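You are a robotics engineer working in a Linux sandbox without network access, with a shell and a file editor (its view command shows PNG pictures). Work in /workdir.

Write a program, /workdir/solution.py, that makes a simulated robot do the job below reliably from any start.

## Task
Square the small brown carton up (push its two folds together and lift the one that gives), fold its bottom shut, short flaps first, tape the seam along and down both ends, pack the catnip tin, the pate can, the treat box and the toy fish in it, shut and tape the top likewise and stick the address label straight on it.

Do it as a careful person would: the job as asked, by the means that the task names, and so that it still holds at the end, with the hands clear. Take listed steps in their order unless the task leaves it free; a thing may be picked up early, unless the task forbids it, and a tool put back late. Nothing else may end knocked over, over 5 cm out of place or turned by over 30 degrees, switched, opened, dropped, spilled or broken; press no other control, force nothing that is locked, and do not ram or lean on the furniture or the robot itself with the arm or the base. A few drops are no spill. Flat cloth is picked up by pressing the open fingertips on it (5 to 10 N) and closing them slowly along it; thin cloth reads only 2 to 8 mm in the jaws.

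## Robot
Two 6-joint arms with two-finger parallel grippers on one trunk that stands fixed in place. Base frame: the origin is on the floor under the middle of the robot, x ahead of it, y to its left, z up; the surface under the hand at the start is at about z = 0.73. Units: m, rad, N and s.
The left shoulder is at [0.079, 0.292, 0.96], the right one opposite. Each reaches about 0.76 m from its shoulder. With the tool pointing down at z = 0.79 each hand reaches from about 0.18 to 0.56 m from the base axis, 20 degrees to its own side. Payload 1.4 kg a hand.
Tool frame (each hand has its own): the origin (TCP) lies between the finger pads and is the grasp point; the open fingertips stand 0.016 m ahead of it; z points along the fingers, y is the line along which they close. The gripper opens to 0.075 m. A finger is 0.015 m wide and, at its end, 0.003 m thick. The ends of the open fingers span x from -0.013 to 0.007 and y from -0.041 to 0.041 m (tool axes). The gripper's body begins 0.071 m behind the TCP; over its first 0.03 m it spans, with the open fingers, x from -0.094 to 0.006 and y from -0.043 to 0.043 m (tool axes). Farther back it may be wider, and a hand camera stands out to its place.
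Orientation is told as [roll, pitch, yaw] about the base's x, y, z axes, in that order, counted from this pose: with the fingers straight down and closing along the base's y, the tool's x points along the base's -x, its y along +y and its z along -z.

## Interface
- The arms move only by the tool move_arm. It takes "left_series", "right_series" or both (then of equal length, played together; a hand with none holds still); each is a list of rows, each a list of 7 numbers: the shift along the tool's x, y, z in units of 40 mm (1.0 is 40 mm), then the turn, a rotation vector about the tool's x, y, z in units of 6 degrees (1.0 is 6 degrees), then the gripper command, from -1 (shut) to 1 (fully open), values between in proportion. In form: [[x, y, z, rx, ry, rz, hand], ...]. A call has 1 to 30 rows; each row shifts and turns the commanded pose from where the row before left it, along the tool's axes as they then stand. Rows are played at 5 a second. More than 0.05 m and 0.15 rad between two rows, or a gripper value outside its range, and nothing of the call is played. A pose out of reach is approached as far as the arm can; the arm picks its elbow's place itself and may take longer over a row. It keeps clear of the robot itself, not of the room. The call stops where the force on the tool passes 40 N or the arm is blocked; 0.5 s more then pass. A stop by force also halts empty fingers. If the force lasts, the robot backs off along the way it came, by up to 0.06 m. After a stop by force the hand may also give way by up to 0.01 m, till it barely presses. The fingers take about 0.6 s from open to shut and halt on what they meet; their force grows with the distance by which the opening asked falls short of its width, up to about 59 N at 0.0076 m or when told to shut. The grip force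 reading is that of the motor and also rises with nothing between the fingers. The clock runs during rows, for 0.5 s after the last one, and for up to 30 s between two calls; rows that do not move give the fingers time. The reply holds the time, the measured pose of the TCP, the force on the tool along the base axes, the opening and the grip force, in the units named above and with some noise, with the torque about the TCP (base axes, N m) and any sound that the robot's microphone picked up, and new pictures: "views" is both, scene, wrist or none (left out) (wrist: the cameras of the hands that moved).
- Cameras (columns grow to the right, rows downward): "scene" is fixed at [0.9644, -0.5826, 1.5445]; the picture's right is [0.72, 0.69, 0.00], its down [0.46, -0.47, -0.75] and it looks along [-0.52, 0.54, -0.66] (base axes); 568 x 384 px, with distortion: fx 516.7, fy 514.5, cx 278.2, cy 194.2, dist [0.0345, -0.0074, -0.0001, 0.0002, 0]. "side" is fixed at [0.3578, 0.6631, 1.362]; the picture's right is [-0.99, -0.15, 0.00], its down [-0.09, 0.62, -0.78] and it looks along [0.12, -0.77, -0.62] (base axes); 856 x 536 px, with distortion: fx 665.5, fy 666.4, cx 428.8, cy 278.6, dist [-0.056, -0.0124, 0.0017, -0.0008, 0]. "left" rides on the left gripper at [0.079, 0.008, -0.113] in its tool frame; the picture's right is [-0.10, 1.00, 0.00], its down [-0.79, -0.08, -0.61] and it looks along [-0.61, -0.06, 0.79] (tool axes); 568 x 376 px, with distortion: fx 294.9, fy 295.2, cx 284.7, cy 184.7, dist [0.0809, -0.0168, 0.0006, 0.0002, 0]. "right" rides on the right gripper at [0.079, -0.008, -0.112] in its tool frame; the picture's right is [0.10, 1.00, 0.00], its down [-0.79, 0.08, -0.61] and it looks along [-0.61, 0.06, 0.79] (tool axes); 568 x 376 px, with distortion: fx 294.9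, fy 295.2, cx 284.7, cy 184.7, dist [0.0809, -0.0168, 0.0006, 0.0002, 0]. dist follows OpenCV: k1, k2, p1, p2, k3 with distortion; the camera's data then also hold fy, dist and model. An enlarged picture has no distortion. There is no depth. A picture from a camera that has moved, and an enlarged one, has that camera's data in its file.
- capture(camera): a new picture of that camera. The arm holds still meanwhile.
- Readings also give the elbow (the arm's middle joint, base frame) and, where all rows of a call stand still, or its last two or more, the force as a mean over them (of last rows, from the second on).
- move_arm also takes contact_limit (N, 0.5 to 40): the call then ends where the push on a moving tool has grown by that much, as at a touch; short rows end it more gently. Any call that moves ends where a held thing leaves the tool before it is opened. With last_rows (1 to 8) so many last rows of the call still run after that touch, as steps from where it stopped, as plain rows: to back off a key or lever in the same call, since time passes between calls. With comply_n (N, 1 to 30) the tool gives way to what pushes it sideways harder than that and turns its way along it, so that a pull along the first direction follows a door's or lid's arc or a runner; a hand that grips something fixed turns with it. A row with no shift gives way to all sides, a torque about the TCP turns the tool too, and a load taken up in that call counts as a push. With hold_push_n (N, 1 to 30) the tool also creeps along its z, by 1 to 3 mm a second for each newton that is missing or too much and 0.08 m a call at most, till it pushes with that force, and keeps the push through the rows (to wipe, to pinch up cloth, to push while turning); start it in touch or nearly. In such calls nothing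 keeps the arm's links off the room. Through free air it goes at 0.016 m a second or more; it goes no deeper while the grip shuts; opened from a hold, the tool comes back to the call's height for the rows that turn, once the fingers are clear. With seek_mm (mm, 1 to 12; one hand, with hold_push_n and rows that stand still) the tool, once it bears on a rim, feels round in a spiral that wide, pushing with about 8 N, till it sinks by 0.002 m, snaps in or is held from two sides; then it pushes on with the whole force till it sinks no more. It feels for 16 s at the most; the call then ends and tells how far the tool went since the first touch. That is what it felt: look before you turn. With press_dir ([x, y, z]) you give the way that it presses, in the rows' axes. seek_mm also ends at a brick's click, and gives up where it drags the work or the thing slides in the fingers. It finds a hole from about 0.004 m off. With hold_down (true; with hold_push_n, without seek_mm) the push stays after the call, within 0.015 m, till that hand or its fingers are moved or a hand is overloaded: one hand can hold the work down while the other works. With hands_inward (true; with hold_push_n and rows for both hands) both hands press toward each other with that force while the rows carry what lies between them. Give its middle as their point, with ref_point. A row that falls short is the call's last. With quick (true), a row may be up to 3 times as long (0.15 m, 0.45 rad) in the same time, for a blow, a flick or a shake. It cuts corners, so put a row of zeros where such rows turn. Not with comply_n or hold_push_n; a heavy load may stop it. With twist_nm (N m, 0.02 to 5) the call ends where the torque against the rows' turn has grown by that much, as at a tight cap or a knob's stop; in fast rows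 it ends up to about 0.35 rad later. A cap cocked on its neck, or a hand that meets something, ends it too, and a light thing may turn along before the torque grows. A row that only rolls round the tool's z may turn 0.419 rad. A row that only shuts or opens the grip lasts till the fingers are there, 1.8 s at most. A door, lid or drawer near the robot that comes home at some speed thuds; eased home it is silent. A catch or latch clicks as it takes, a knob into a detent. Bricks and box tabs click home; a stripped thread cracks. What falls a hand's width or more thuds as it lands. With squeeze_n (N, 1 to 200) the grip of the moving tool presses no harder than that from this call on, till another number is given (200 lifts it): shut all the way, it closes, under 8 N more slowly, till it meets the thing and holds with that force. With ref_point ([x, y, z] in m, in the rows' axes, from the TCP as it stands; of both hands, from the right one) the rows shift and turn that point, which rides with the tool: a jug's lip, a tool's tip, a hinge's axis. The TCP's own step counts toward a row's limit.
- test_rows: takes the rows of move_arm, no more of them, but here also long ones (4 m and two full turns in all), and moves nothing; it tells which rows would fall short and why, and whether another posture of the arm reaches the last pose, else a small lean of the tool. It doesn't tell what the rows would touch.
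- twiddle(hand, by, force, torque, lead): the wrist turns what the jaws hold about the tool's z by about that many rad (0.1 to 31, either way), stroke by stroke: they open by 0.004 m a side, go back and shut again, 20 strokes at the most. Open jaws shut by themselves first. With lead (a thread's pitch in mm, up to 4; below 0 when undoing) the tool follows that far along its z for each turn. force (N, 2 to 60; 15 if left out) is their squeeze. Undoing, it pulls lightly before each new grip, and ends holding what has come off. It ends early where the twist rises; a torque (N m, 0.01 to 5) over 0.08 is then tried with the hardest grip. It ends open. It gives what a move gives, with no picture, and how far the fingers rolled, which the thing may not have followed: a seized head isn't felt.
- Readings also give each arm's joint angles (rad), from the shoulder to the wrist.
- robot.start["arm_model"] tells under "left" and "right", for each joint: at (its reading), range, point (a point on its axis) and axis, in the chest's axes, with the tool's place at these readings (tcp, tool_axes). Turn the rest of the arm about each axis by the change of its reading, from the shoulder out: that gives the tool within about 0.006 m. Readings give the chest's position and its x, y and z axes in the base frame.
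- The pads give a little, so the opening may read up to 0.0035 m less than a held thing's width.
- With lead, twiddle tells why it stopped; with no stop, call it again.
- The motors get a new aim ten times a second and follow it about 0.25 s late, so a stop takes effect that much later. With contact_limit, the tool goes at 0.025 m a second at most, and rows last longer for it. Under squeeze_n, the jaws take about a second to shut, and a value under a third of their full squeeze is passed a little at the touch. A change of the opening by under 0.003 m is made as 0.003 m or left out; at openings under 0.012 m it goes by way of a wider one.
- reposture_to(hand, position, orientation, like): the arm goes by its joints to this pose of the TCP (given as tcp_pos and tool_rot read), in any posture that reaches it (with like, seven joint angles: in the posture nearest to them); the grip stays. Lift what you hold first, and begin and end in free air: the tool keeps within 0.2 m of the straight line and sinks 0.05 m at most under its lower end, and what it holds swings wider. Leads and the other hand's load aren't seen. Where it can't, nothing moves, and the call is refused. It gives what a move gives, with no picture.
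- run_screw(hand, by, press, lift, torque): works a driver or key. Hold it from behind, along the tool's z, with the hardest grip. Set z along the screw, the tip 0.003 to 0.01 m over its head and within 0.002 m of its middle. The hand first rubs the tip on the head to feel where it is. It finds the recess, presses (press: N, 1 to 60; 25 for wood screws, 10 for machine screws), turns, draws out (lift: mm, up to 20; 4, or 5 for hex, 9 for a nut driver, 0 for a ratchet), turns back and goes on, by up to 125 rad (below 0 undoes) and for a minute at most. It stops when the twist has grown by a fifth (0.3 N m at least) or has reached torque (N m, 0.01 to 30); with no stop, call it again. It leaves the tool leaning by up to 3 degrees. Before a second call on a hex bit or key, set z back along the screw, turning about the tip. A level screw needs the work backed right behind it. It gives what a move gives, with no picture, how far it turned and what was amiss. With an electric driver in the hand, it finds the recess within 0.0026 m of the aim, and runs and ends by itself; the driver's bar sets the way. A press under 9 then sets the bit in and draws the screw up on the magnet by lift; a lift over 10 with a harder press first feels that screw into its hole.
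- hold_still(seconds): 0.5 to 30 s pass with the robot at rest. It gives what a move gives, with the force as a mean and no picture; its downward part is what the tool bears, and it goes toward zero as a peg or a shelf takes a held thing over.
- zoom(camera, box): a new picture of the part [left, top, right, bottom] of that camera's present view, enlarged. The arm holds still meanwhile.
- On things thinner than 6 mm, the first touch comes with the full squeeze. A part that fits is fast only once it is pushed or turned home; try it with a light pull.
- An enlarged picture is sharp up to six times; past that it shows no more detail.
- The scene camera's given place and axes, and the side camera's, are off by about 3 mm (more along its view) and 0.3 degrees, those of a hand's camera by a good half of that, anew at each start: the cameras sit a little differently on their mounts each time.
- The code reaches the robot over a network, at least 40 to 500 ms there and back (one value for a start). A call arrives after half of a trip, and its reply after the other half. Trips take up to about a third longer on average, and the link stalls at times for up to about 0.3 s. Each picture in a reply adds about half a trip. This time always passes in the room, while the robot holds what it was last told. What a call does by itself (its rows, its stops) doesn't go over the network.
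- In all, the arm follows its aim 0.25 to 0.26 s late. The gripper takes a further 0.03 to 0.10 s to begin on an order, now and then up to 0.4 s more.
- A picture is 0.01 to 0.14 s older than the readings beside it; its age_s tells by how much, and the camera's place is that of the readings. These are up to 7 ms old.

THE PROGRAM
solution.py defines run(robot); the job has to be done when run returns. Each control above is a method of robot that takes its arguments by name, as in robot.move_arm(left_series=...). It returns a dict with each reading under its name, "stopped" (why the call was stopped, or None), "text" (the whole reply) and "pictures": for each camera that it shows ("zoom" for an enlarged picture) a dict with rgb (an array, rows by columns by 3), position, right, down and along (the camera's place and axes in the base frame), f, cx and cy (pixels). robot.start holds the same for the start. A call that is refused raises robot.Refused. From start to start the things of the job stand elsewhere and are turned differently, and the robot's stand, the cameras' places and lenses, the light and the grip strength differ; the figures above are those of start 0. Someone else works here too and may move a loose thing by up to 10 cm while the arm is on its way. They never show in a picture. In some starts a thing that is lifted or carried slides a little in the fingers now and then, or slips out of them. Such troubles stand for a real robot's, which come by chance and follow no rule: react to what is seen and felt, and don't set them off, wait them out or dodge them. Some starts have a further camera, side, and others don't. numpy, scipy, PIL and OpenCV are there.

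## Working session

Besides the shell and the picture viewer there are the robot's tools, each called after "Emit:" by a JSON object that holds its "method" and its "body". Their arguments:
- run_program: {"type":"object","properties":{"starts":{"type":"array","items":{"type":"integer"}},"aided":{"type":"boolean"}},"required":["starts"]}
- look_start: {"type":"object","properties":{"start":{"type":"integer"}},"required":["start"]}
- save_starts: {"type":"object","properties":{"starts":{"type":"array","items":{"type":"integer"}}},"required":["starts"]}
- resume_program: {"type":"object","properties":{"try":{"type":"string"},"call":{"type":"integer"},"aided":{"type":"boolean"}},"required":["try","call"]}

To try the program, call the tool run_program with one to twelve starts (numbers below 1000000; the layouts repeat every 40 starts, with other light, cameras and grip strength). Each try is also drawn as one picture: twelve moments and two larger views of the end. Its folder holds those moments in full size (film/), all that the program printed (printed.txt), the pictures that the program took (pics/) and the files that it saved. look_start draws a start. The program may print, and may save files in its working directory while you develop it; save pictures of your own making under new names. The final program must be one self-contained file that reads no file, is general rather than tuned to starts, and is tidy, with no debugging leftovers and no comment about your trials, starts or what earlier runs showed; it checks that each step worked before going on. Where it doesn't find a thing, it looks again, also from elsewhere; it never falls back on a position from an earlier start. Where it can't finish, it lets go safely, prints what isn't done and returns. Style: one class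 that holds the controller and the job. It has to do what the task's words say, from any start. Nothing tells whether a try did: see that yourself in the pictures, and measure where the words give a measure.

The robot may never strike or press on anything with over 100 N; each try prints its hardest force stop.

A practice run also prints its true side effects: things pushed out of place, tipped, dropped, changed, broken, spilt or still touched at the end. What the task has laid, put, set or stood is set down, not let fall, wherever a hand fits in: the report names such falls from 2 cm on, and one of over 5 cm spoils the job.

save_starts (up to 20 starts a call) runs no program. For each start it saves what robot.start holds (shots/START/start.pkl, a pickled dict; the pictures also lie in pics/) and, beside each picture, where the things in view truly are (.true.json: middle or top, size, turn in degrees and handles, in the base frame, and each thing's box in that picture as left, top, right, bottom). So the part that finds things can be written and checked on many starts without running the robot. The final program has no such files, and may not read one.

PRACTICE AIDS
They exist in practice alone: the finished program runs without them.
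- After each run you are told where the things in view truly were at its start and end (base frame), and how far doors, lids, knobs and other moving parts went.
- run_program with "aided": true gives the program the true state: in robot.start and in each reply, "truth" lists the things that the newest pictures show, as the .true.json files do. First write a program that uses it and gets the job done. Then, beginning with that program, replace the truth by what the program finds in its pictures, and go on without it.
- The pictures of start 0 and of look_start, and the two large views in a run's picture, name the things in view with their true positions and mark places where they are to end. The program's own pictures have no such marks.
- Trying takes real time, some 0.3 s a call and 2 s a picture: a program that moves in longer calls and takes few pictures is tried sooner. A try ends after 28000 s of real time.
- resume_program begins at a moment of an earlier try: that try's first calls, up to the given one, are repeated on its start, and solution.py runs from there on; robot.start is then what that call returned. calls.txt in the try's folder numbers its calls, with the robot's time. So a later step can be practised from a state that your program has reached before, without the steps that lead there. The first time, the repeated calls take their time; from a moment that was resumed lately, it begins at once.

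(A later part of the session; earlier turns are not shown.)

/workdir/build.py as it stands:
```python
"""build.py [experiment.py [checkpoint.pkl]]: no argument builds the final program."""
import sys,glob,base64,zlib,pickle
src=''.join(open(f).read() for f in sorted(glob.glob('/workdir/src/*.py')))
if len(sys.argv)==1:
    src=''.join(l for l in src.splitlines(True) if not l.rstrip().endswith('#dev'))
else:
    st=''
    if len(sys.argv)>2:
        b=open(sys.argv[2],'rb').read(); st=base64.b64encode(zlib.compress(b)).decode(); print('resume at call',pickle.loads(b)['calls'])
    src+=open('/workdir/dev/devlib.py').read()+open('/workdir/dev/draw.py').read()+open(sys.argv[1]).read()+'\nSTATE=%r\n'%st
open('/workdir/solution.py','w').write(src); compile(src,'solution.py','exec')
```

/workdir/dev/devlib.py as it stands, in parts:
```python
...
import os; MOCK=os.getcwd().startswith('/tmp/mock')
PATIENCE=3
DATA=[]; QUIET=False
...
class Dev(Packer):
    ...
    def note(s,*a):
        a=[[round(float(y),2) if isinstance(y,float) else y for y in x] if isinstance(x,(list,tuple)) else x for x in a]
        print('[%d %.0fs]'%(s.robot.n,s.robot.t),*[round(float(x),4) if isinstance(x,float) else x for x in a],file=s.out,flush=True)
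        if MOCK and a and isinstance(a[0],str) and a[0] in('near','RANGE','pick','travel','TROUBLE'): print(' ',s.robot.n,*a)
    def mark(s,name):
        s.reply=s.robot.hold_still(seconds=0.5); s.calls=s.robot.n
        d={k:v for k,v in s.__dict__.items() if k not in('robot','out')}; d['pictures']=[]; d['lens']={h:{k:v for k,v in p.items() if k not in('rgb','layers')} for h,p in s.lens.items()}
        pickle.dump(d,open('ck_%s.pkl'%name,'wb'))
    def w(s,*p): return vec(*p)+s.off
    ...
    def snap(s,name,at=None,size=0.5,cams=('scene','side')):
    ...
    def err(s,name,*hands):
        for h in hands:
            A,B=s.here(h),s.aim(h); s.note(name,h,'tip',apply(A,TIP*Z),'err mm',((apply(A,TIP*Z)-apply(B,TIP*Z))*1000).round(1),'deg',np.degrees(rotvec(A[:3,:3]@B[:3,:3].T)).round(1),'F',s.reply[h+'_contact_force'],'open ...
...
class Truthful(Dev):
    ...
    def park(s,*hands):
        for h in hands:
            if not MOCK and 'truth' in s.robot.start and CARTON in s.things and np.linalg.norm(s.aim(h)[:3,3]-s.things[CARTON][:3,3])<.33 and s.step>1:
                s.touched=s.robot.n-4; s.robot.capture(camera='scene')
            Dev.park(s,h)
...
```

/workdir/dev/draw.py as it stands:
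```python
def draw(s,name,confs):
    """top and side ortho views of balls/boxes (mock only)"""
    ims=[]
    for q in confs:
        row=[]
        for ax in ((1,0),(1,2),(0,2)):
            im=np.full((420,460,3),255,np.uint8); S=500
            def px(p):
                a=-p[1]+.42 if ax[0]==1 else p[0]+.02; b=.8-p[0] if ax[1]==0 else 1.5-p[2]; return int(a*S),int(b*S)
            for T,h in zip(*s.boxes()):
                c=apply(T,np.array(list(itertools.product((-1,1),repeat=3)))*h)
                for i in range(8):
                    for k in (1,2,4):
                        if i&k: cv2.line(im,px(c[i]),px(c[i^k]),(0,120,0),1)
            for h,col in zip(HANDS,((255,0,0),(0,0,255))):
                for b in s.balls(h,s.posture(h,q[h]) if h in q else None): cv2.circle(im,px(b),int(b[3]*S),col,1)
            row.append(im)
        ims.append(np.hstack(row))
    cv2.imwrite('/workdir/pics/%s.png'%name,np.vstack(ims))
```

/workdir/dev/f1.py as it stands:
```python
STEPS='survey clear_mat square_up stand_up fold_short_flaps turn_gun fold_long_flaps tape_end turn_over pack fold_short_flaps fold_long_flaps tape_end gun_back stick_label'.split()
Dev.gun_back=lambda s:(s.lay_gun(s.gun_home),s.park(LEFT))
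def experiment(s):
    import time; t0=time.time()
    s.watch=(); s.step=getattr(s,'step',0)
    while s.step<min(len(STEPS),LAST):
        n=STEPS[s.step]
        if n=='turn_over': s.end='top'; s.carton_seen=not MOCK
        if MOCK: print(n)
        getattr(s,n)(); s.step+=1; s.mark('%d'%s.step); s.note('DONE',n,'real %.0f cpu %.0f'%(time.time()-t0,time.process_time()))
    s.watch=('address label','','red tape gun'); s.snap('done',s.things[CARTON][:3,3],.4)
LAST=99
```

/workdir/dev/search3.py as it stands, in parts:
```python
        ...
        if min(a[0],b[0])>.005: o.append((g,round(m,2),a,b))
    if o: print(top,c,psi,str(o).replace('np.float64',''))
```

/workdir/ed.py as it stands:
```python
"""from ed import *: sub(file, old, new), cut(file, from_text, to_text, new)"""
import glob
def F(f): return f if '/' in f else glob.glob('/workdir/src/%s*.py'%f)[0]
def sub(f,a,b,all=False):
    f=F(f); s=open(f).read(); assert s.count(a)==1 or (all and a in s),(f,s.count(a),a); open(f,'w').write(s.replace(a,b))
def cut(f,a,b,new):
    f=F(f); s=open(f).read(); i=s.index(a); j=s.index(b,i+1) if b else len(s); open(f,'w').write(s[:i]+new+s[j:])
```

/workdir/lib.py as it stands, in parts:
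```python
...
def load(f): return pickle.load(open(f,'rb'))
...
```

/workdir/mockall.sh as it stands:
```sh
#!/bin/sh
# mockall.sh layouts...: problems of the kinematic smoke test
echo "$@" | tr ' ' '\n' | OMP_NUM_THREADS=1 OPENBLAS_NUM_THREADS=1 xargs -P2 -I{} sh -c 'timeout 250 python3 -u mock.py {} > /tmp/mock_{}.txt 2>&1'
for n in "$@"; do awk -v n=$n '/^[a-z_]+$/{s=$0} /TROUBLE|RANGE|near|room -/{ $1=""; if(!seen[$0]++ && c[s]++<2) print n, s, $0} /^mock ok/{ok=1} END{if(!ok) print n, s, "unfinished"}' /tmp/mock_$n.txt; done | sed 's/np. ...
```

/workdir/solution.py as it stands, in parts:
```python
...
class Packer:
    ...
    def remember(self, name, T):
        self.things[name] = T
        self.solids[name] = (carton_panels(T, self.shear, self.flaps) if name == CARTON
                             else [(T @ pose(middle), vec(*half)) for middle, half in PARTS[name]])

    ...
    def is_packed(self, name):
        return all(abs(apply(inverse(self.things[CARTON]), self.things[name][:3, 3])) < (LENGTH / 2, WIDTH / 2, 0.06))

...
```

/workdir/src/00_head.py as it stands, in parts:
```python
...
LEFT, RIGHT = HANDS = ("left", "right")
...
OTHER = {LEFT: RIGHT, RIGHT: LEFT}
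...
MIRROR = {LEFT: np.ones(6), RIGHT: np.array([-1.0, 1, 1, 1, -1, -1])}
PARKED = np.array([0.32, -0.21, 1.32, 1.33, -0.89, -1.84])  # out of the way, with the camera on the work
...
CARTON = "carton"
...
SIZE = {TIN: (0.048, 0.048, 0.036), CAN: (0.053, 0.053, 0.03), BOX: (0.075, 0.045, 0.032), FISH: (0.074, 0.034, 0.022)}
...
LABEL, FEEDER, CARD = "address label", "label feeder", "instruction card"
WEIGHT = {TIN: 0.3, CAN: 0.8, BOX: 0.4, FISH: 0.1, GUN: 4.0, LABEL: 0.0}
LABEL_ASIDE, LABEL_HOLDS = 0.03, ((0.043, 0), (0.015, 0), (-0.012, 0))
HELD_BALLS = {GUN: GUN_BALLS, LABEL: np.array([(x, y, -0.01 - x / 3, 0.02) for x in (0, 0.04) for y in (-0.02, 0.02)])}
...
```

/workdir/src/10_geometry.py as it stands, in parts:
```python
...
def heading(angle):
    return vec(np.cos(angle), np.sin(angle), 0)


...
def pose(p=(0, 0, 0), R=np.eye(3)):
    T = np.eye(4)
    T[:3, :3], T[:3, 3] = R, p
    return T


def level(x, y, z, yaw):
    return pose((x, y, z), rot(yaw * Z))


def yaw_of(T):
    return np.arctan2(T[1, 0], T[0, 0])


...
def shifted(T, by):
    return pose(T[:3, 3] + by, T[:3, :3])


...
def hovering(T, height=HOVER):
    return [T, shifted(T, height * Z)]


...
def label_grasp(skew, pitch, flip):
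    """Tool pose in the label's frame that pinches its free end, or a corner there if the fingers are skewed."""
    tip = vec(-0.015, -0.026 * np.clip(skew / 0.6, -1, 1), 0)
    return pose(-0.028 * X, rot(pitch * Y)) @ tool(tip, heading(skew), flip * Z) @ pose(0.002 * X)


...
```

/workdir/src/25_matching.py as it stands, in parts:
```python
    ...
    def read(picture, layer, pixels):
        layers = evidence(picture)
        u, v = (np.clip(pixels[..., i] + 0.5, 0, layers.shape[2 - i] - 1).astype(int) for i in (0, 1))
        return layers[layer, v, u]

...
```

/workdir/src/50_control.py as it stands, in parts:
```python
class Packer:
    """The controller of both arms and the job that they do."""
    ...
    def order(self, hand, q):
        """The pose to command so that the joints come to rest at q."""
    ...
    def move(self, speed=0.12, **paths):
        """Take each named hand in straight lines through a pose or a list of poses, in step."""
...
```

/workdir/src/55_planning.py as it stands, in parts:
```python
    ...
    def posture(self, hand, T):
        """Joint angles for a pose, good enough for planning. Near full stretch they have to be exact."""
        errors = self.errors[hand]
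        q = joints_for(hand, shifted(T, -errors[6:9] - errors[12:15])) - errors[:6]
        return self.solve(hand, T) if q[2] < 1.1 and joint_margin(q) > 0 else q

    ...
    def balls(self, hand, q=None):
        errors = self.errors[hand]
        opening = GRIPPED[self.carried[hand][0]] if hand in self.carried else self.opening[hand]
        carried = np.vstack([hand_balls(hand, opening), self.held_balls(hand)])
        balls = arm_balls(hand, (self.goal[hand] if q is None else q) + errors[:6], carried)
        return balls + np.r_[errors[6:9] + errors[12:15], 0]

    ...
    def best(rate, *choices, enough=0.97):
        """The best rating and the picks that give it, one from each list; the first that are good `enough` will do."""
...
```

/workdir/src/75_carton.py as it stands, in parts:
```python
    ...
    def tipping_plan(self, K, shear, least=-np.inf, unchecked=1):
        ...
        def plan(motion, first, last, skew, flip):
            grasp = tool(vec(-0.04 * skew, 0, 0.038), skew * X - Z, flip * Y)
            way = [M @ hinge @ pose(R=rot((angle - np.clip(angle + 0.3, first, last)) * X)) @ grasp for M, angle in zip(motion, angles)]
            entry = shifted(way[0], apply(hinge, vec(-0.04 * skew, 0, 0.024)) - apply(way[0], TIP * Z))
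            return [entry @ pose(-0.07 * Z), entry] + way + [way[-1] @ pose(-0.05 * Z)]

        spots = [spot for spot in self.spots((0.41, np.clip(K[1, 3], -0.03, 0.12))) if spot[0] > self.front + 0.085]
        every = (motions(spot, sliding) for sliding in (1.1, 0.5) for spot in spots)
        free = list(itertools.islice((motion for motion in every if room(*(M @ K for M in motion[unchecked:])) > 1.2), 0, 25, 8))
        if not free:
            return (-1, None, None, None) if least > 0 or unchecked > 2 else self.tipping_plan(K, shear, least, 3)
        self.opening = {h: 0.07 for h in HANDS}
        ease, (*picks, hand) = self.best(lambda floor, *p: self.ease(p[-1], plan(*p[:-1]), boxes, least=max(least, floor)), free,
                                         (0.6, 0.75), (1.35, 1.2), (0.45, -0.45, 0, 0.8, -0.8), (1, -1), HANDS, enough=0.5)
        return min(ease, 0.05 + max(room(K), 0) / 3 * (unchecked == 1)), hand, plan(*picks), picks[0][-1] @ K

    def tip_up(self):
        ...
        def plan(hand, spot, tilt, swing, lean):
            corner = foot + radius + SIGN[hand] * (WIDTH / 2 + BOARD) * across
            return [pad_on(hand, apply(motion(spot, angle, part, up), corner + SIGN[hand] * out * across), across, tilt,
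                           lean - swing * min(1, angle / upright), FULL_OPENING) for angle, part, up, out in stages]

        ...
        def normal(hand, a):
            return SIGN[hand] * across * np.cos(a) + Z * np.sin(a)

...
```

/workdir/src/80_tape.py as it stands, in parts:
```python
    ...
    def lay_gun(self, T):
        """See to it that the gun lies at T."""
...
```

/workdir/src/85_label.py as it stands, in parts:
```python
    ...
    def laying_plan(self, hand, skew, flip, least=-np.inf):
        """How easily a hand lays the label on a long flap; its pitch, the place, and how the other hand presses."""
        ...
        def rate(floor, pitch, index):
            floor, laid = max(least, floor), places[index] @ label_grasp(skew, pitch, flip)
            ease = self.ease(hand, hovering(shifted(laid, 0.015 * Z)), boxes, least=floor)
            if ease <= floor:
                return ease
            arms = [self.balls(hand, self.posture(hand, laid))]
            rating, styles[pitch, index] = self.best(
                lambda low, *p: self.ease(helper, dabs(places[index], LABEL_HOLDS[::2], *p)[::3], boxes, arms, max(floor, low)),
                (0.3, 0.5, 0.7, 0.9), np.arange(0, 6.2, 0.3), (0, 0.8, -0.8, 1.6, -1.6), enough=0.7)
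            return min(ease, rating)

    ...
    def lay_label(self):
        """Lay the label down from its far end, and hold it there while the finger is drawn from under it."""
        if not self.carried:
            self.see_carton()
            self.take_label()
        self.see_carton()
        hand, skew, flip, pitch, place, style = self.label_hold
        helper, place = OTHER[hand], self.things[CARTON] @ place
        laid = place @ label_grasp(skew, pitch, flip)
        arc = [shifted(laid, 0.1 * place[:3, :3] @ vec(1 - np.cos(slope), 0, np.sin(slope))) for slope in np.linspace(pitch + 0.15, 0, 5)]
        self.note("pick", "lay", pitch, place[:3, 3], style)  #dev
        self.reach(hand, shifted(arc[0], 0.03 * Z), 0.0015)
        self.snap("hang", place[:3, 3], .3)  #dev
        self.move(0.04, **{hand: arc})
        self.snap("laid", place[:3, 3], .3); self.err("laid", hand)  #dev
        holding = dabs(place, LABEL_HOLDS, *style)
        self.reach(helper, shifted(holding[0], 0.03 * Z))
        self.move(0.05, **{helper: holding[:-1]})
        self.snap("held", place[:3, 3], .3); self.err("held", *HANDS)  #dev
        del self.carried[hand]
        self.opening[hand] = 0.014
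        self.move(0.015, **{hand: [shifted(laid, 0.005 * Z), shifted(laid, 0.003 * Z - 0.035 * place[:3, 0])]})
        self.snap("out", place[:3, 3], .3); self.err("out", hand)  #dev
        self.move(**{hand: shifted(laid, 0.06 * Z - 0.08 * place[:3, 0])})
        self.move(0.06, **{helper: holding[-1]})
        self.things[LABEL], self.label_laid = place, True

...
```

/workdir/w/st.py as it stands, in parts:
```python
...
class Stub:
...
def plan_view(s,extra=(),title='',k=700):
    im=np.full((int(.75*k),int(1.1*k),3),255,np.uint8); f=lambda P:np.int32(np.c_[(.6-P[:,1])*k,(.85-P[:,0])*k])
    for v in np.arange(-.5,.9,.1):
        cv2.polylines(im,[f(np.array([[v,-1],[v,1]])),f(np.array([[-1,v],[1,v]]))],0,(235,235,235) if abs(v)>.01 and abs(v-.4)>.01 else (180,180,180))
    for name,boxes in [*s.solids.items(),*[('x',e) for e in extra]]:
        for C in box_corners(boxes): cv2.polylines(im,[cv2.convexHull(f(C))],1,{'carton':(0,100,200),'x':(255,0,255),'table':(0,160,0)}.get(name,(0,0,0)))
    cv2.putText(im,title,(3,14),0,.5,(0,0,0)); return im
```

```bash
cd /workdir && cat src/50_control.py && grep -n "Trouble" src/*.py && sed -n 1,40p src/10_geometry.py
```

```text
class Packer:
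    """The controller of both arms and the job that they do."""

    def __init__(self, robot):
        self.robot = robot
        self.reply = robot.start
        self.command = {h: read_pose(self.reply, h) for h in HANDS}
        self.goal = {h: joints_for(h, self.command[h]) for h in HANDS}
        self.opening = {h: FULL_OPENING for h in HANDS}
        self.drift = {h: np.zeros(6) for h in HANDS}  # the way each joint last moved, -1 to 1
        self.trim = {h: np.zeros(6) for h in HANDS}
        self.push = {}  # by hand: a force to exert, and its place in the tool's frame
        self.carried = {}  # by hand: a thing's name, and the tool's pose in that thing's frame
        self.errors = {h: np.zeros(16) for h in HANDS}
        self.mount = {h: inverse(self.command[h]) @ stated_pose(self.reply["pictures"][h]) for h in HANDS}
        self.tint, self.lens, self.pictures = dict.fromkeys(HANDS), {}, []
        self.things, self.mislaid = {}, []
        self.solids = {"table": [(pose((0.7, 0, MAT - 0.02)), vec(0.55, 1, 0.02))],
                       "stand": [(pose((0, 0, 0.83)), vec(0.15, 0.45, 0.035)), (pose((-0.04, 0, 1.2)), vec(0.03, 0.03, 0.35))]}
        self.front, self.side = 0.15, 0.6  # the mat's near and left edges
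        self.shear, self.flaps = FLAT, np.zeros((2, 4))
        self.carton_seen = self.taped = self.label_laid = self.label_pressed = False
        self.gun_home = self.gun_rest = self.label_hold = None

    # ------------------------------------------------------------ where the hands are

    def effort(self, hand, q):
        """Joint torques for what the hand carries and pushes."""
        forces = [self.push[hand]] if hand in self.push else []
        if hand in self.carried:
            name, grasp = self.carried[hand]
            forces.append((WEIGHT[name] * Z, apply(inverse(grasp), GUN_BALANCE * (name == GUN))))
        return sum((force @ jacobian(hand, q, point)[:3] for force, point in forces), np.zeros(6))

    def joints(self, hand):
        q = joints_for(hand, read_pose(self.reply, hand))
        return q - BACKLASH * self.drift[hand] - FLEX * self.effort(hand, q)

    def here(self, hand):
        """Where the tool truly is."""
        return true_pose(hand, self.joints(hand), self.errors[hand])

    def aim(self, hand):
        """Where the tool was last sent."""
        return true_pose(hand, self.goal[hand], self.errors[hand])

    def solve(self, hand, T):
        return true_joints(hand, T, self.errors[hand])

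    # ------------------------------------------------------------ moving

    def order(self, hand, q):
        """The pose to command so that the joints come to rest at q."""
        q = np.clip(q + max(JOINT_LOW[2] - q[2], 0) * vec(0, -0.5, 1, -0.5, 0, 0), JOINT_LOW, JOINT_HIGH)
        step = q - self.goal[hand]
        drift = np.clip(self.drift[hand] + step / 0.004, -1, 1)
        self.trim[hand] = self.trim[hand] * np.exp(-abs(step) / 0.3 - abs(drift - self.drift[hand]))
        self.goal[hand], self.drift[hand] = q, drift
        weight, effort = own_weight(hand, q), self.effort(hand, q)
        friction = FRICTION + FRICTION_PER_NM * abs(weight) + BACKLASH
        lead = SAG * weight + effort * (1 / STIFFNESS + FLEX) + 0.9 * friction * drift + self.trim[hand]
        return chain(hand, np.clip(q + lead, JOINT_LOW, JOINT_HIGH))[0]

    def send(self, tracks, again=3, **options):
        """Play joint tracks of equal length, one entry a row.

        A call also ends when something slides between the jaws. Unless it was dropped, the rest is then played.
        """
        require(min(joint_margin(q) for track in tracks.values() for q in track) > -0.3, "a pose is out of reach")
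        self.carton_seen = False
        rows, entry_of_row = {h: [] for h in tracks}, []
        for index, entries in enumerate(zip(*tracks.values())):
            orders = {h: self.order(h, q) for h, q in zip(tracks, entries)}
            parts = 1 + int(max(max(np.divide(apart(self.command[h], T), (0.048, 0.145))) for h, T in orders.items()))
            entry_of_row += [index] * parts
            for hand, T in orders.items():
                begin = self.command[hand]
                for part in range(1, parts + 1):
                    reached = blend(begin, T, part / parts)
                    step = inverse(self.command[hand]) @ reached
                    grip = -1 if hand in self.carried else np.clip(2 * self.opening[hand] / FULL_OPENING - 1, -1, 1)
                    rows[hand].append(np.r_[step[:3, 3] / 0.04, rotvec(step[:3, :3]) / np.radians(6), grip].tolist())
                    self.command[hand] = reached
        for first in range(0, len(entry_of_row), 30):
            self.reply = self.robot.move_arm(**{h + "_series": r[first:first + 30] for h, r in rows.items()}, **options)
            stop = self.reply["stopped"] or "out of reach" * ("out of reach" in self.reply["text"])
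            if not stop:
                continue
            tracks = {h: tracks.get(h, [self.goal[h]] * (entry_of_row[-1] + 1)) for h in HANDS}
            self.take_up(anchored="now the measured one" in stop)
            row = re.search(r"row (\d+)", stop)
            if "left the tool" not in stop or not again:
                raise Trouble(f"a move did not finish: {stop}")
            for hand in list(self.carried):
                self.reply = self.robot.hold_still(seconds=1)
                self.check_hold(hand)
            index = entry_of_row[min(first + int(row[1]), len(entry_of_row)) - 1] if row else -1
            return self.send({h: track[index:] for h, track in tracks.items()}, again - 1, **options)

    def take_up(self, anchored):
        """Go on from where a stopped call has left both hands."""
        for hand in HANDS:
            self.drift[hand], self.trim[hand] = np.zeros(6), np.zeros(6)
            self.command[hand], self.goal[hand] = read_pose(self.reply, hand), self.joints(hand)
            if not anchored:
                with contextlib.suppress(self.robot.Refused):
                    self.robot.reposture_to(hand=hand, position=self.reply[hand + "_tcp_pos"],
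                                            orientation=self.reply[hand + "_tool_rot"])

    def move(self, speed=0.12, **paths):
        """Take each named hand in straight lines through a pose or a list of poses, in step."""
        paths = {h: [self.aim(h)] + (p if isinstance(p, list) else [p]) for h, p in paths.items()}
        tracks = {h: [] for h in paths}
        for leg in range(len(next(iter(paths.values()))) - 1):
            length = max(max(np.multiply(apart(p[leg], p[leg + 1]), (1, 0.25))) for p in paths.values())
            count = max(1, int(np.ceil(length / (0.2 * speed) - 0.01)))
            for hand, p in paths.items():
                tracks[hand] += [self.solve(hand, blend(p[leg], p[leg + 1], (i + 1) / count)) for i in range(count)]
        self.send(tracks)

    def turn_joints(self, **ends):
        count = 2 + int(max(np.max(abs(q - self.goal[h])) for h, q in ends.items()) / 0.1)
        self.send({h: np.linspace(self.goal[h], q, count + 1)[1:] for h, q in ends.items()})

    def stay(self, *hands, rows=1, **options):
        """Give the hands time, and their present push and opening."""
        self.send({h: [self.goal[h]] * rows for h in hands}, **options)

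    def settle(self, *hands, point=TIP * Z, within=0.0015, tries=4):
        """Work off what friction has left between a point of each tool and its aim.

        Joints go on in their last direction where that will do, as turning one back is less exact.
        """
        scale = vec(1, 1, 1, 0.07, 0.07, 0.07)
        for _ in range(tries):
            late = []
            for hand in hands:
                here, aim, q = self.here(hand), self.aim(hand), self.joints(hand)
                error = scale * np.r_[apply(aim, point) - apply(here, point), rotvec(aim[:3, :3] @ here[:3, :3].T)]
                if np.linalg.norm(error) < within:
                    continue
                way = np.where(self.drift[hand] < 0, -1.0, 1.0)
                J = scale[:, None] * jacobian(hand, q, point) * way
                steps = nnls(np.vstack([np.c_[J, -J], np.diag([0.03] * 6 + [0.12] * 6)]), np.r_[error, np.zeros(12)])[0]
                onward, back = np.minimum(steps[:6], 0.04), np.minimum(steps[6:], 0.04)
                turned = back > 0.0025
                self.trim[hand] = np.where(turned, q - self.goal[hand] - way * back, self.trim[hand] + way * onward)
                self.drift[hand] = np.where(turned, -way, np.where(onward > 0.001, way, self.drift[hand]))
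                late.append(hand)
            if not late:
                return
            self.stay(*late)

    def grip(self, squeeze=200, **openings):
        """Set the jaws of each named hand and give them time."""
        self.opening.update(openings)
        self.stay(*openings, rows=2, squeeze_n=squeeze)

    def jaws(self, hand):
        return self.reply[hand + "_opening"]

    def lag(self, hand):
        """From where the fingertips are to where they were sent."""
        return apply(self.aim(hand), TIP * Z) - apply(self.here(hand), TIP * Z)
src/10_geometry.py:3:class Trouble(Exception):
src/10_geometry.py:9:        raise Trouble(complaint)
src/50_control.py:95:                raise Trouble(f"a move did not finish: {stop}")
src/65_seeing.py:69:        raise Trouble(f"the {name} is nowhere to be seen")
src/65_seeing.py:98:        raise Trouble("the carton is not recognised")
src/70_goods.py:24:            raise Trouble(f"the {name} is not in the hand")
src/75_carton.py:445:            raise Trouble("a flap does not give")
src/90_job.py:30:                except (Trouble, self.robot.Refused) as trouble:


class Trouble(Exception):
    """A step of the job could not be done."""


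def require(condition, complaint):
    if not condition:
        raise Trouble(complaint)


# ---------------------------------------------------------------- geometry

def vec(*values):
    return np.array(values, float)


def unit(v):
    return np.asarray(v, float) / np.linalg.norm(v)


def heading(angle):
    return vec(np.cos(angle), np.sin(angle), 0)


def wrap(angle, period=2 * np.pi):
    return (angle + period / 2) % period - period / 2


def rot(v):
    return cv2.Rodrigues(np.asarray(v, float))[0]


def rotvec(R):
    return Rotation.from_matrix(R).as_rotvec()


def pose(p=(0, 0, 0), R=np.eye(3)):
    T = np.eye(4)
    T[:3, :3], T[:3, 3] = R, p
```

```bash
cd /workdir && cat > /tmp/e.py <<'EOF'
from ed import *
cut('10','class Trouble','def require','')
for f in ('10','50','65','70','75','90'): sub(f,'Trouble','RuntimeError',all=True)
s=open(F('90')).read()
s+='''
    def put_gun_back(self):
        self.lay_gun(self.gun_home)
        self.park(LEFT)

    def steps(self):
        return (("finding the things", self.survey),
                ("clearing the mat", self.clear_mat),
                ("squaring the carton up", self.square_up),
                ("standing it on end", self.stand_up),
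                ("folding the bottom's short flaps", self.fold_short_flaps),
                ("laying the tape gun ready", self.turn_gun),
                ("folding the bottom's long flaps", self.fold_long_flaps),
                ("taping the bottom", self.tape_end),
                ("turning the carton over", self.turn_over),
                ("packing the goods", self.pack),
                ("folding the top's short flaps", self.fold_short_flaps),
                ("folding the top's long flaps", self.fold_long_flaps),
                ("taping the top", self.tape_end),
                ("putting the tape gun back", self.put_gun_back),
                ("sticking the label on", self.stick_label))

    def do_job(self):
        """Take the steps in their order. If one cannot be done, let go, tidy up and say what is left."""
        for index, (_, step) in enumerate(self.steps()):
            try:
                step()
            except (RuntimeError, self.robot.Refused) as trouble:
                for tidy in [self.back_off] + [self.put_gun_back] * (self.gun_rest is not None):
                    with contextlib.suppress(RuntimeError, self.robot.Refused):
                        tidy()
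                print(f"Stopped: {trouble}. Not done: {', '.join(name for name, _ in self.steps()[index:])}.")
                return
        print("The carton is packed, taped and labelled.")


def run(robot):
    Packer(robot).do_job()
'''
open(F('90'),'w').write(s)
sub('dev/devlib.py','PATIENCE=3','PATIENCE=4; Trouble=RuntimeError; NOISE=float(os.environ.get("NOISE",0)); RNG=np.random.default_rng(int(os.environ.get("SEED",0))+sum(map(ord,os.getcwd())))')
open('dev/f1.py','w').write('''def experiment(s):
    import time; t0=time.time()
    s.watch=(); s.step=getattr(s,'step',0)
    while s.step<min(len(s.steps()),LAST):
        f=s.steps()[s.step][1]; n=f.__name__
        if n=='turn_over': s.end='top'; s.carton_seen=not MOCK
        if MOCK: print(n)
        f(); s.step+=1; s.mark('%d'%s.step); s.note('DONE',n,'real %.0f cpu %.0f'%(time.time()-t0,time.process_time()))
    s.watch=('address label','','red tape gun'); s.snap('done',s.things[CARTON][:3,3],.4)
LAST=99
def noisy(name,mean,sd):
    f=getattr(Packer,name)
    def g(s,*a):
        r=f(s,*a)
        if MOCK and NOISE:
            e=NOISE*RNG.normal(mean,sd); K=s.things[CARTON]; M=level(*(K[:2,3]+e[:2]/1000),0,np.radians(e[2]))@pose(-K[:3,3]*(1,1,0))
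            for k in [n for n in SIZE if s.is_packed(n)]+[CARTON]: s.remember(k,M@s.things[k])
        return r
    setattr(Dev,name,g)
for a in (('drag_flat',(0,0,0),(9,10,4)),('push_folds',(0,-22,0),(5,7,2)),('tip_up',(-10,0,-2),(6,6,3)),('shift_carton',(0,0,0),(5,5,2)),('roll_over',(-5,0,0),(5,5,3)),
          ('fold_pair',(6,0,-1),(4,4,2)),('crease',(5,0,0),(3,3,2)),('spread_pair',(5,0,0),(4,4,2))): noisy(*a)
''')
EOF
./r /tmp/e.py && python3 build.py dev/f1.py && time NOISE=1 sh mockall.sh $(seq 0 39); cat sm.sh
```

```text
0 stick_label  near {'arms': 1}
1 stick_label  near {'arms': 0}
2 stick_label  near {'arms': -1}
3 stick_label  near {'arms': -32}
3 stick_label  near {'arms': -31}
4 stick_label  near {'arms': 0}
5 stick_label  near {'arms': -1}
6 stick_label  near {'arms': 1}
7 stick_label  near {'arms': -1}
8 stick_label  near {'arms': -1}
9 stick_label  near {'arms': -1}
10 stick_label  near {'arms': 0}
11 stick_label  near {'arms': -1}
12 stick_label  near {'arms': -1}
13 square_up  RANGE right [-0.12 0.71 0.98 1.53 0.55 -0.16]
13 stick_label  near {'arms': 0}
14 stick_label  near {'arms': -1}
15 stick_label  near {'arms': 0}
16 stick_label  RANGE left [-0.14 1.71 -0.44 2.02 -1.21 0.66]
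16 stick_label  TROUBLE a pose is out of reach
17 stick_label  near {'arms': -2}
17 stick_label  near {'arms': -6}
18 stick_label  near {'arms': -1}
19 stick_label  near {'arms': 1}
20 stick_label  near {'arms': 0}
20 stick_label  near {'arms': 1}
21 square_up  RANGE right [ 0.58 1.31 0.35 1.47 -0. -0.85]
21 stick_label  near {'arms': 0}
22 stick_label  near {'arms': 0}
23 stick_label  near {'arms': 0}
24 stick_label  near {'arms': 1}
25 stand_up  near {'arms': -12}
25 stand_up  near {'arms': -5}
25 stick_label  near {'arms': -1}
25 stick_label  near {'arms': -55}
26 stick_label  near {'arms': -4}
26 stick_label  near {'arms': -8}
27 stick_label  near {'arms': 1}
28 stick_label  near {'arms': -31}
28 stick_label  near {'arms': -30}
29 stick_label  near {'arms': 0}
30 stick_label  near {'arms': 1}
31 stick_label  RANGE left [-0.02 0.6 1.78 1.49 -1.08 -2.09]
31 stick_label  RANGE left [-0.02 0.66 1.81 1.39 -1.08 -2.09]
32 stick_label  near {'arms': 1}
33 stick_label  near {'arms': 1}
34 stick_label  near {'arms': 1}
35 stick_label  near {'arms': 0}
36 stick_label  near {'arms': -2}
36 stick_label  near {'arms': -6}
37 stick_label  near {'arms': 0}
38 stick_label  near {'arms': 1}
39 stick_label  near {'arms': 0}
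#!/bin/sh
# sm.sh RUN: one compact line per event of each start
for d in $(ls -d runs/$1_start* | sort -t t -k3 -n); do echo "== $d: $(grep DONE $d/notes.txt | tail -1)"; grep -E "TROUBLE|FAIL${2:+|$2}" $d/notes.txt | grep -v "too much" | sed -E 's/ (require|check_hold|send) <//g; s/ < achieve.*//; s/line [0-9]+, in //g; s/ < experiment < run//; s/^\[([0-9]+) [0-9]+s\]/\1/; s/TROUBLE //; s/; the commanded pose is now the measured one//' | cut -c1-${3:-170}; done
real	8m32.087s
user	15m17.669s
sys	0m4.362s
```

```bash
cd /workdir && for n in 3 16 25 28 31; do echo "== $n"; sed -n '/^stick_label/,$p' /tmp/mock_$n.txt | sed 's/np.float64//g' | cut -c1-170 | head -14; done; grep -A12 "^stand_up" /tmp/mock_25.txt | cut -c1-150; grep -n -A14 "^def dabs\|^def label_grasp" src/*.py
```

```text
== 3
stick_label
  513 pick label 0.81 [0.45, 0, 1] left
  521 pick lay 0.45 [0.424 0.023 0.837] [0.3, 0.6, 1.6]
  534 near {'arms': -32}
  535 near {'arms': -31}
  536 travel left room -0.029462756786827828
  536 TROUBLE the left arm finds no free way require < travel < park < park < back_off < achieve
  537 travel left room -0.029462756786827828
                      ~~~~~~~~~~~~~~^^
  File "/workdir/solution.py", line 2517, in see_label
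    if MOCK: s.see_carton(); return s.things[LABEL][2,3]>.82
             ~~~~~~~~~~~~^^
  File "/workdir/solution.py", line 2503, in see_carton
    if MOCK: s.park(*[h for h in HANDS if h not in s.carried])
== 16
stick_label
  509 pick label 0.54 [0.3, 0.9, -1] left
  516 pick lay 0.6 [0.428 0.003 0.837] [0.3, 2.1, 0]
  530 RANGE left [-0.14  1.71 -0.44  2.02 -1.21  0.66]
  530 TROUBLE a pose is out of reach require < send < send < move < lay_label < achieve
  534 pick label 0.54 [0.3, 0.9, -1] left
Traceback (most recent call last):
  File "/workdir/solution.py", line 2423, in run
    try: experiment(s)
         ~~~~~~~~~~^^^
  File "/workdir/solution.py", line 2545, in experiment
    f(); s.step+=1; s.mark('%d'%s.step); s.note('DONE',n,'real %.0f cpu %.0f'%(time.time()-t0,time.process_time()))
    ~^^
  File "/workdir/solution.py", line 2257, in stick_label
== 25
stick_label
  528 pick label 0.6 [0.15, 0, 1] left
  536 pick lay 0.45 [0.409 0.009 0.837] [0.3, 0.6, 1.6]
  543 near {'arms': -1}
  546 near {'arms': -5}
  549 near {'arms': -55}
  550 near {'arms': -53}
  551 travel left room -0.02106114174606448
  551 TROUBLE the left arm finds no free way require < travel < park < park < back_off < achieve
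  552 travel left room -0.02106114174606448
                      ~~~~~~~~~~~~~~^^
  File "/workdir/solution.py", line 2517, in see_label
    if MOCK: s.see_carton(); return s.things[LABEL][2,3]>.82
             ~~~~~~~~~~~~^^
== 28
stick_label
  498 pick label 0.65 [0.3, 0, 1] left
  506 pick lay 0.45 [0.396 0.062 0.837] [0.9, 1.5, 0]
  520 near {'arms': -31}
  521 near {'arms': -30}
  522 travel left room -0.008475667121610828
  522 near {'arms': -28}
mock ok 534 calls 1214 s
== 31
stick_label
  539 pick label 0.02 [0.15, 0.6, 1] left
  547 pick lay 0.45 [0.362 0.082 0.837] [0.3, 2.1, 0]
  547 RANGE left [-0.02  0.6   1.78  1.49 -1.08 -2.09]
  551 RANGE left [-0.02  0.66  1.81  1.39 -1.08 -2.09]
  561 RANGE left [ 0.11  0.99  1.21  1.81 -0.98 -1.92]
mock ok 575 calls 1358 s
stand_up
  95 pick tip up 0.75 right [0.404 0.08 ]
  95 near {'arms': -12}
  97 near {'arms': -5}
fold_short_flaps
  110 pick place 1.0 False [0.404 0.02 ] 1.77 now 1
  110 pick shift 1 [1, 0.6, 'right', 6, 1]
  119 pick left 0.82 [0.35, 0.25]
  119 pick right 1 [0.35, 0.35]
  133 pick place 0.7 False [0.384 0.   ] 1.77 now 1
  133 pick left 1 [0.3, 0.1]
  133 pick right 1 [0.3, 0.1]
turn_gun
src/10_geometry.py:140:def label_grasp(skew, pitch, flip):
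src/10_geometry.py-141-    """Tool pose in the label's frame that pinches its free end, or a corner there if the fingers are skewed."""
src/10_geometry.py-142-    tip = vec(-0.015, -0.026 * np.clip(skew / 0.6, -1, 1), 0)
src/10_geometry.py-143-    return pose(-0.028 * X, rot(pitch * Y)) @ tool(tip, heading(skew), flip * Z) @ pose(0.002 * X)
src/10_geometry.py-144-
src/10_geometry.py-145-
src/10_geometry.py-146-def press_pose(along, across, bearing, tilt):
src/10_geometry.py-147-    """Tool pose in the seam's frame with both fingertips on the carton's top."""
src/10_geometry.py-148-    return level(along, across, 0, bearing) @ tool(0 * Z, X * np.sin(tilt) - Z * np.cos(tilt), Y)
src/10_geometry.py-149-
src/10_geometry.py-150-
src/10_geometry.py:151:def dabs(place, spots, tilt, bearing, roll):
src/10_geometry.py-152-    """Tool poses that press the fingertips on one spot of the label after the other."""
src/10_geometry.py-153-    return [shifted(place @ press_pose(*spot, bearing, tilt) @ level(0, 0, 0, roll), up * Z)
src/10_geometry.py-154-            for spot in spots for up in (0.018, -0.008, 0.018)]
src/10_geometry.py-155-
src/10_geometry.py-156-
src/10_geometry.py-157-# ---------------------------------------------------------------- kinematics
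src/10_geometry.py-158-
src/10_geometry.py-159-def chain(hand, q):
src/10_geometry.py-160-    """Tool pose, and a point on each joint's axis with that axis."""
src/10_geometry.py-161-    out, across = heading(q[0]), heading(q[0] + np.pi / 2)
src/10_geometry.py-162-
src/10_geometry.py-163-    def link(angle):
src/10_geometry.py-164-        return out * np.sin(angle) + Z * np.cos(angle)
src/10_geometry.py-165-
```

```bash
cd /workdir && cat > /tmp/e.py <<'EOF'
from ed import *
sub('85','''            floor, laid = max(least, floor), places[index] @ label_grasp(skew, pitch, flip)
            ease = self.ease(hand, hovering(shifted(laid, 0.015 * Z)), boxes, least=floor)
            if ease <= floor:
                return ease
            arms = [self.balls(hand, self.posture(hand, laid))]
''','''            floor, laid = max(least, floor), places[index] @ label_grasp(skew, pitch, flip)
            drawn = shifted(laid, 0.015 * Z - LABEL_DRAW * places[index][:3, 0])
            ease = self.ease(hand, [*hovering(shifted(laid, 0.015 * Z)), drawn], boxes, least=floor)
            if ease <= floor:
                return ease
            arms = [self.balls(hand, self.posture(hand, T)) for T in (laid, drawn)]
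''')
sub('85','''        self.move(0.015, **{hand: [shifted(laid, 0.005 * Z), shifted(laid, 0.003 * Z - 0.035 * place[:3, 0])]})
        self.snap("out", place[:3, 3], .3); self.err("out", hand)  #dev
        self.move(**{hand: shifted(laid, 0.06 * Z - 0.08 * place[:3, 0])})
        self.move(0.06, **{helper: holding[-1]})
''','''        drawn = shifted(laid, 0.003 * Z - LABEL_DRAW * place[:3, 0])
        self.move(0.015, **{hand: [shifted(laid, 0.005 * Z), drawn, shifted(drawn, 0.012 * Z)]})
        self.snap("out", place[:3, 3], .3); self.err("out", hand)  #dev
        self.move(0.06, **{helper: holding[-1]})
''')
sub('00','LABEL_ASIDE, LABEL_HOLDS = 0.03, (','LABEL_ASIDE, LABEL_DRAW, LABEL_HOLDS = 0.03, 0.045, (')
sub('75','''        self.opening = {h: 0.07 for h in HANDS}
        ease, (*picks, hand) = self.best(lambda floor, *p: self.ease(p[-1], plan(*p[:-1]), boxes, least=max(least, floor)), free,
                                         (0.6, 0.75), (1.35, 1.2), (0.45, -0.45, 0, 0.8, -0.8), (1, -1), HANDS, enough=0.5)
''','''        self.opening = {h: 0.07 for h in HANDS}
        idle = {OTHER[h]: [self.balls(h, PARKED * MIRROR[h])] for h in HANDS}
        ease, (*picks, hand) = self.best(lambda floor, *p: self.ease(p[-1], plan(*p[:-1]), boxes, idle[p[-1]], max(least, floor)),
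                                         free, (0.6, 0.75), (1.35, 1.2), (0.45, -0.45, 0, 0.8, -0.8), (1, -1), HANDS, enough=0.5)
''')
EOF
./r /tmp/e.py && python3 build.py dev/f1.py && time NOISE=1 sh mockall.sh 3 16 25 28 31 26 17 36 11 15; grep -h "pick label" /tmp/mock_{3,16,25,28,31,26,17,36,11,15}.txt
```

```text
3 stick_label  travel left room -0.03094118716273523
3 stick_label  TROUBLE the left arm finds no free way
25 stick_label  near {'arms': 1}
25 stick_label  travel left room -0.013289346322712704
28 stick_label  near {'arms': -1}
31 stick_label  TROUBLE no arm can take the label
26 stick_label  near {'arms': -4}
26 stick_label  near {'arms': -8}
17 stick_label  near {'arms': -2}
17 stick_label  near {'arms': -6}
36 stick_label  near {'arms': -2}
36 stick_label  near {'arms': -6}
11 stick_label  near {'arms': -1}
15 stick_label  near {'arms': 0}
  513 pick label 0.81 [0.45, 0, 1] left
  509 pick label 0.54 [0.3, 0.9, -1] left
  529 pick label 0.6 [0.15, 0, 1] left
  498 pick label 0.77 [0.3, 0.3, -1] right
  539 pick label -0.04 [0.15, 0.6, 1] left
  540 pick label -0.04 [0.15, 0.6, 1] left
  541 pick label -0.04 [0.15, 0.6, 1] left
  542 pick label -0.04 [0.15, 0.6, 1] left
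  537 pick label 0.74 [0.3, 0, -1] right
  498 pick label 0.77 [0.3, 0, -1] right
  499 pick label 0.74 [0.3, 0, -1] right
  535 pick label 0.75 [0.45, 0.3, -1] right
  540 pick label 0.51 [0.45, 0, 1] right
real	2m58.085s
user	5m0.031s
sys	0m1.084s
```

```bash
cd /workdir && cat > w/k4.py <<'EOF'
from w.st import *
import sys,time
def mocked(n,ck):
    s=Packer.__new__(Packer); s.__dict__.update(load('/tmp/mock%d/ck_%d.pkl'%(n,ck))); s.note=lambda *a:print(*a); s.robot=Stub(); return s
if __name__=='__main__':
  ims=[]
  for n in (31,16):
    s=mocked(n,14); ims.append(plan_view(s,title=str(n))); label=s.things[LABEL]; print(n,label[:3,3],np.degrees(yaw_of(label)))
    for but in ((LABEL,),(LABEL,CARTON)):
      boxes=s.boxes(*but)
      def plan(pitch, skew, flip):
            T = shifted(label @ label_grasp(skew, pitch, flip), -0.003 * Z)
            return [shifted(T, -0.04 * heading(yaw_of(label) + skew)), T, shifted(T, 0.09 * Z)]
      for hand in HANDS:
        for flip in (1,-1):
            s.opening[hand]=.05
            print(but,hand,flip,[round(float(max(s.ease(hand,plan(p,sk,flip),boxes) for p in (.15,.3,.45,.6))),2) for sk in (-1.5,-1.2,-.9,-.6,-.3,0,.3,.6,.9,1.2,1.5)])
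    for hand in HANDS:
        for flip in (1,-1): t=time.time(); print('lay',hand,flip,[round(float(s.laying_plan(hand,sk,flip)[0]),2) for sk in (-1.5,-1.2,-.9,-.6,-.3,0,.3,.6,.9,1.2,1.5)],round(time.time()-t))
  cv2.imwrite('pics/m.png',np.hstack(ims))
EOF
./r w/k4.py
```

```text
31 [ 0.483 -0.06   0.807] -21.000000000000004
('address label',) left 1 [-2.37, -0.8, -0.68, -0.59, -0.56, -0.52, -0.76, 0.63, -6.13, -14.45, -20.93]
('address label',) left -1 [-5.54, -0.87, -1.6, -0.9, -0.66, -0.42, -0.61, -1.12, -3.85, -7.64, -14.03]
('address label',) right 1 [-19.15, -14.02, -7.96, -4.07, -2.54, -1.74, -0.77, -0.1, -0.72, -1.08, -1.46]
('address label',) right -1 [-23.58, -19.67, -14.25, -7.57, -0.48, -0.42, -0.61, -0.55, -0.32, -1.45, -2.37]
('address label', 'carton') left 1 [-2.37, 0.33, 0.64, 0.67, 0.85, 1.0, 1.0, 0.91, -6.13, -14.45, -20.93]
('address label', 'carton') left -1 [-5.54, 0.21, 0.56, 0.66, 0.91, 1.0, 0.57, -0.85, -3.85, -7.64, -14.03]
('address label', 'carton') right 1 [-19.15, -14.02, -7.96, -4.07, -2.54, -1.74, -0.06, -0.1, -0.72, -1.08, -1.46]
('address label', 'carton') right -1 [-23.58, -19.67, -14.25, -7.57, 0.44, 1.0, 1.0, 0.97, 0.21, -1.45, -2.37]
lay left 1 [-3.22, -0.38, 0.57, 0.89, 0.78, -0.64, -0.89, -0.04, -2.04, -1.95, -2.63] 5
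lay left -1 [-3.82, -2.54, -0.8, -2.4, -4.53, -3.18, -1.49, 0.22, 0.87, 0.82, -0.64] 3
lay right 1 [-7.84, -3.19, -4.0, -1.87, 0.67, 0.89, 0.91, 0.91, 0.62, -0.12, -2.49] 1
lay right -1 [-7.33, -6.21, -0.3, 0.75, 0.88, 0.74, 0.75, 0.83, 0.87, -0.11, -2.88] 2
16 [ 0.624 -0.154  0.807] -36.0
('address label',) left 1 [-19.56, -2.63, -0.89, -0.68, -0.59, 0.14, 0.84, 0.12, -5.18, -18.94, -31.55]
('address label',) left -1 [-28.53, -8.29, -4.02, 0.23, -0.68, -0.71, -0.5, 0.45, 0.54, -10.9, -22.45]
('address label',) right 1 [-29.46, -23.52, -16.36, -8.28, -5.15, -1.67, -0.28, 0.48, 0.36, 0.25, -0.01]
('address label',) right -1 [-34.67, -30.12, -23.72, -15.66, -5.8, -0.71, -0.5, 0.45, 0.92, 0.51, -0.49]
('address label', 'carton') left 1 [-19.56, -2.63, -0.69, 0.97, 1.0, 1.0, 0.84, 0.27, -5.18, -18.94, -31.55]
('address label', 'carton') left -1 [-28.53, -8.29, -4.02, 0.58, 0.93, 1.0, 1.0, 0.86, 0.54, -10.9, -22.45]
('address label', 'carton') right 1 [-29.46, -23.52, -16.36, -8.28, -5.15, -0.18, 0.47, 0.48, 0.36, 0.25, -0.01]
('address label', 'carton') right -1 [-34.67, -30.12, -23.72, -15.66, -5.8, 0.95, 1.0, 0.97, 0.92, 0.51, -0.49]
lay left 1 [-2.31, -0.14, 0.57, 0.89, 0.78, 0.64, -0.9, -1.13, -0.54, -3.07, -1.02] 3
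lay left -1 [-2.33, -1.36, -0.48, -0.59, -2.75, -4.73, -3.12, -2.71, 0.57, 0.64, 0.44] 2
lay right 1 [-8.6, -4.36, -3.28, -2.93, 0.03, 0.92, 0.91, 0.91, 0.87, 0.78, -0.48] 0
lay right -1 [-5.89, -7.11, -0.95, 0.63, 0.87, 0.73, 0.86, 0.85, 0.87, 0.82, -0.04] 1
```

View /workdir/pics/m.png

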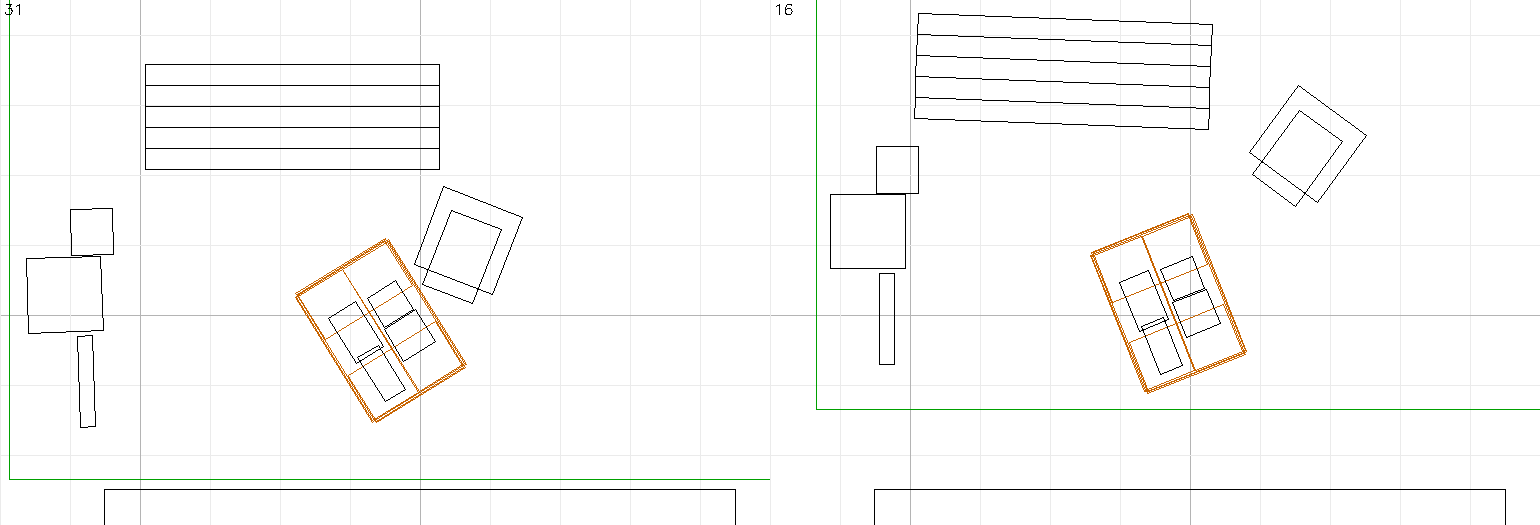

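```bash
cd /workdir && for n in $(seq 0 39); do echo -n "$n:$(grep -h "pick label" /tmp/mock_$n.txt | head -1 | sed 's/.*label//') | "; done; echo; grep "pick label" runs/064_*/notes.txt | cut -c1-100; grep -n -A12 "^def pad_on" src/*.py
```

```text
0: 0.6 [0.15, 0.9, 1] right | 1: 0.63 [0.15, 0.6, 1] right | 2: 0.63 [0.15, 0, 1] right | 3: 0.81 [0.45, 0, 1] left | 4: 0.66 [0.45, 0.3, 1] right | 5: 0.55 [0.15, 0, 1] right | 6: 0.64 [0.15, 0.3, 1] right | 7: 0.64 [0.15, -0.3, -1] right | 8: 0.64 [0.15, -0.3, -1] right | 9: 0.77 [0.3, 0.3, -1] right | 10: 0.63 [0.15, 0.6, 1] right | 11: 0.75 [0.45, 0.3, -1] right | 12: 0.57 [0.3, 0.3, -1] right | 13: 0.63 [0.15, 0.6, 1] right | 14: 0.64 [0.15, -0.3, -1] right | 15: 0.51 [0.45, 0, 1] right | 16: 0.54 [0.3, 0.9, -1] left | 17: 0.77 [0.3, 0, -1] right | 18: 0.63 [0.15, 0, 1] right | 19: 0.6 [0.15, 0.9, 1] right | 20: 0.78 [0.45, 0, 1] left | 21: 0.63 [0.15, 0.6, 1] right | 22: 0.57 [0.15, 0.6, 1] right | 23: 0.64 [0.15, 0.3, 1] right | 24: 0.6 [0.15, 0.9, 1] right | 25: 0.6 [0.15, 0, 1] left | 26: 0.74 [0.3, 0, -1] right | 27: 0.6 [0.15, 0.9, 1] right | 28: 0.77 [0.3, 0.3, -1] right | 29: 0.63 [0.15, 0.6, 1] right | 30: 0.52 [0.15, 0.9, 1] right | 31: -0.04 [0.15, 0.6, 1] left | 32: 0.6 [0.15, 0.9, 1] right | 33: 0.6 [0.15, 0.9, 1] right | 34: 0.76 [0.3, 0.9, 1] right | 35: 0.91 [0.45, 0.6, 1] right | 36: 0.74 [0.3, 0, -1] right | 37: 0.56 [0.3, 0.9, 1] right | 38: 0.76 [0.3, 0.9, 1] right | 39: 0.63 [0.15, 0.6, 1] right | 
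runs/064_start13/notes.txt:[761 1844s] pick label 0.67 [0.15, 0.6, 1] right
runs/064_start22/notes.txt:[814 1829s] pick label 0.68 [0.15, 0.3, 1] right
runs/064_start3/notes.txt:[844 1772s] pick label 0.66 [0.45, 0, 1] left
runs/064_start3/notes.txt:[887 1873s] pick label -0.21 [0.6, 0, 1] right
runs/064_start8/notes.txt:[812 1702s] pick label 0.68 [0.15, -0.3, -1] right
src/10_geometry.py:78:def pad_on(hand, point, across, tilt, lean, opening):
src/10_geometry.py-79-    """Tool pose with the end of the outer finger's pad on `point`, for two hands that face each other.
src/10_geometry.py-80-
src/10_geometry.py-81-    `across` runs from the right hand to the left. The fingers `tilt` toward the other hand and `lean` ahead.
src/10_geometry.py-82-    """
src/10_geometry.py-83-    along = -SIGN[hand] * across * np.sin(tilt) - rot(-lean * across) @ Z * np.cos(tilt)
src/10_geometry.py-84-    return tool(point, along, across) @ pose((0.002, -SIGN[hand] * opening / 2, 0))
src/10_geometry.py-85-
src/10_geometry.py-86-
src/10_geometry.py-87-def grasp_on(name, yaw, tilt=0.0, lean=0.0):
src/10_geometry.py-88-    """Tool pose in the frame of one of the goods. The camera is toward `yaw`; `tilt` raises it."""
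src/10_geometry.py-89-    R = rot(yaw * Z) @ rot(lean * X) @ rot(-tilt * Y) @ rot(np.pi * X)
src/10_geometry.py-90-    return pose((0.005 * (name == FISH), 0, max(SIZE[name][2] - 0.014, 0.011)), R) @ pose((0.002, 0, -0.008))
```

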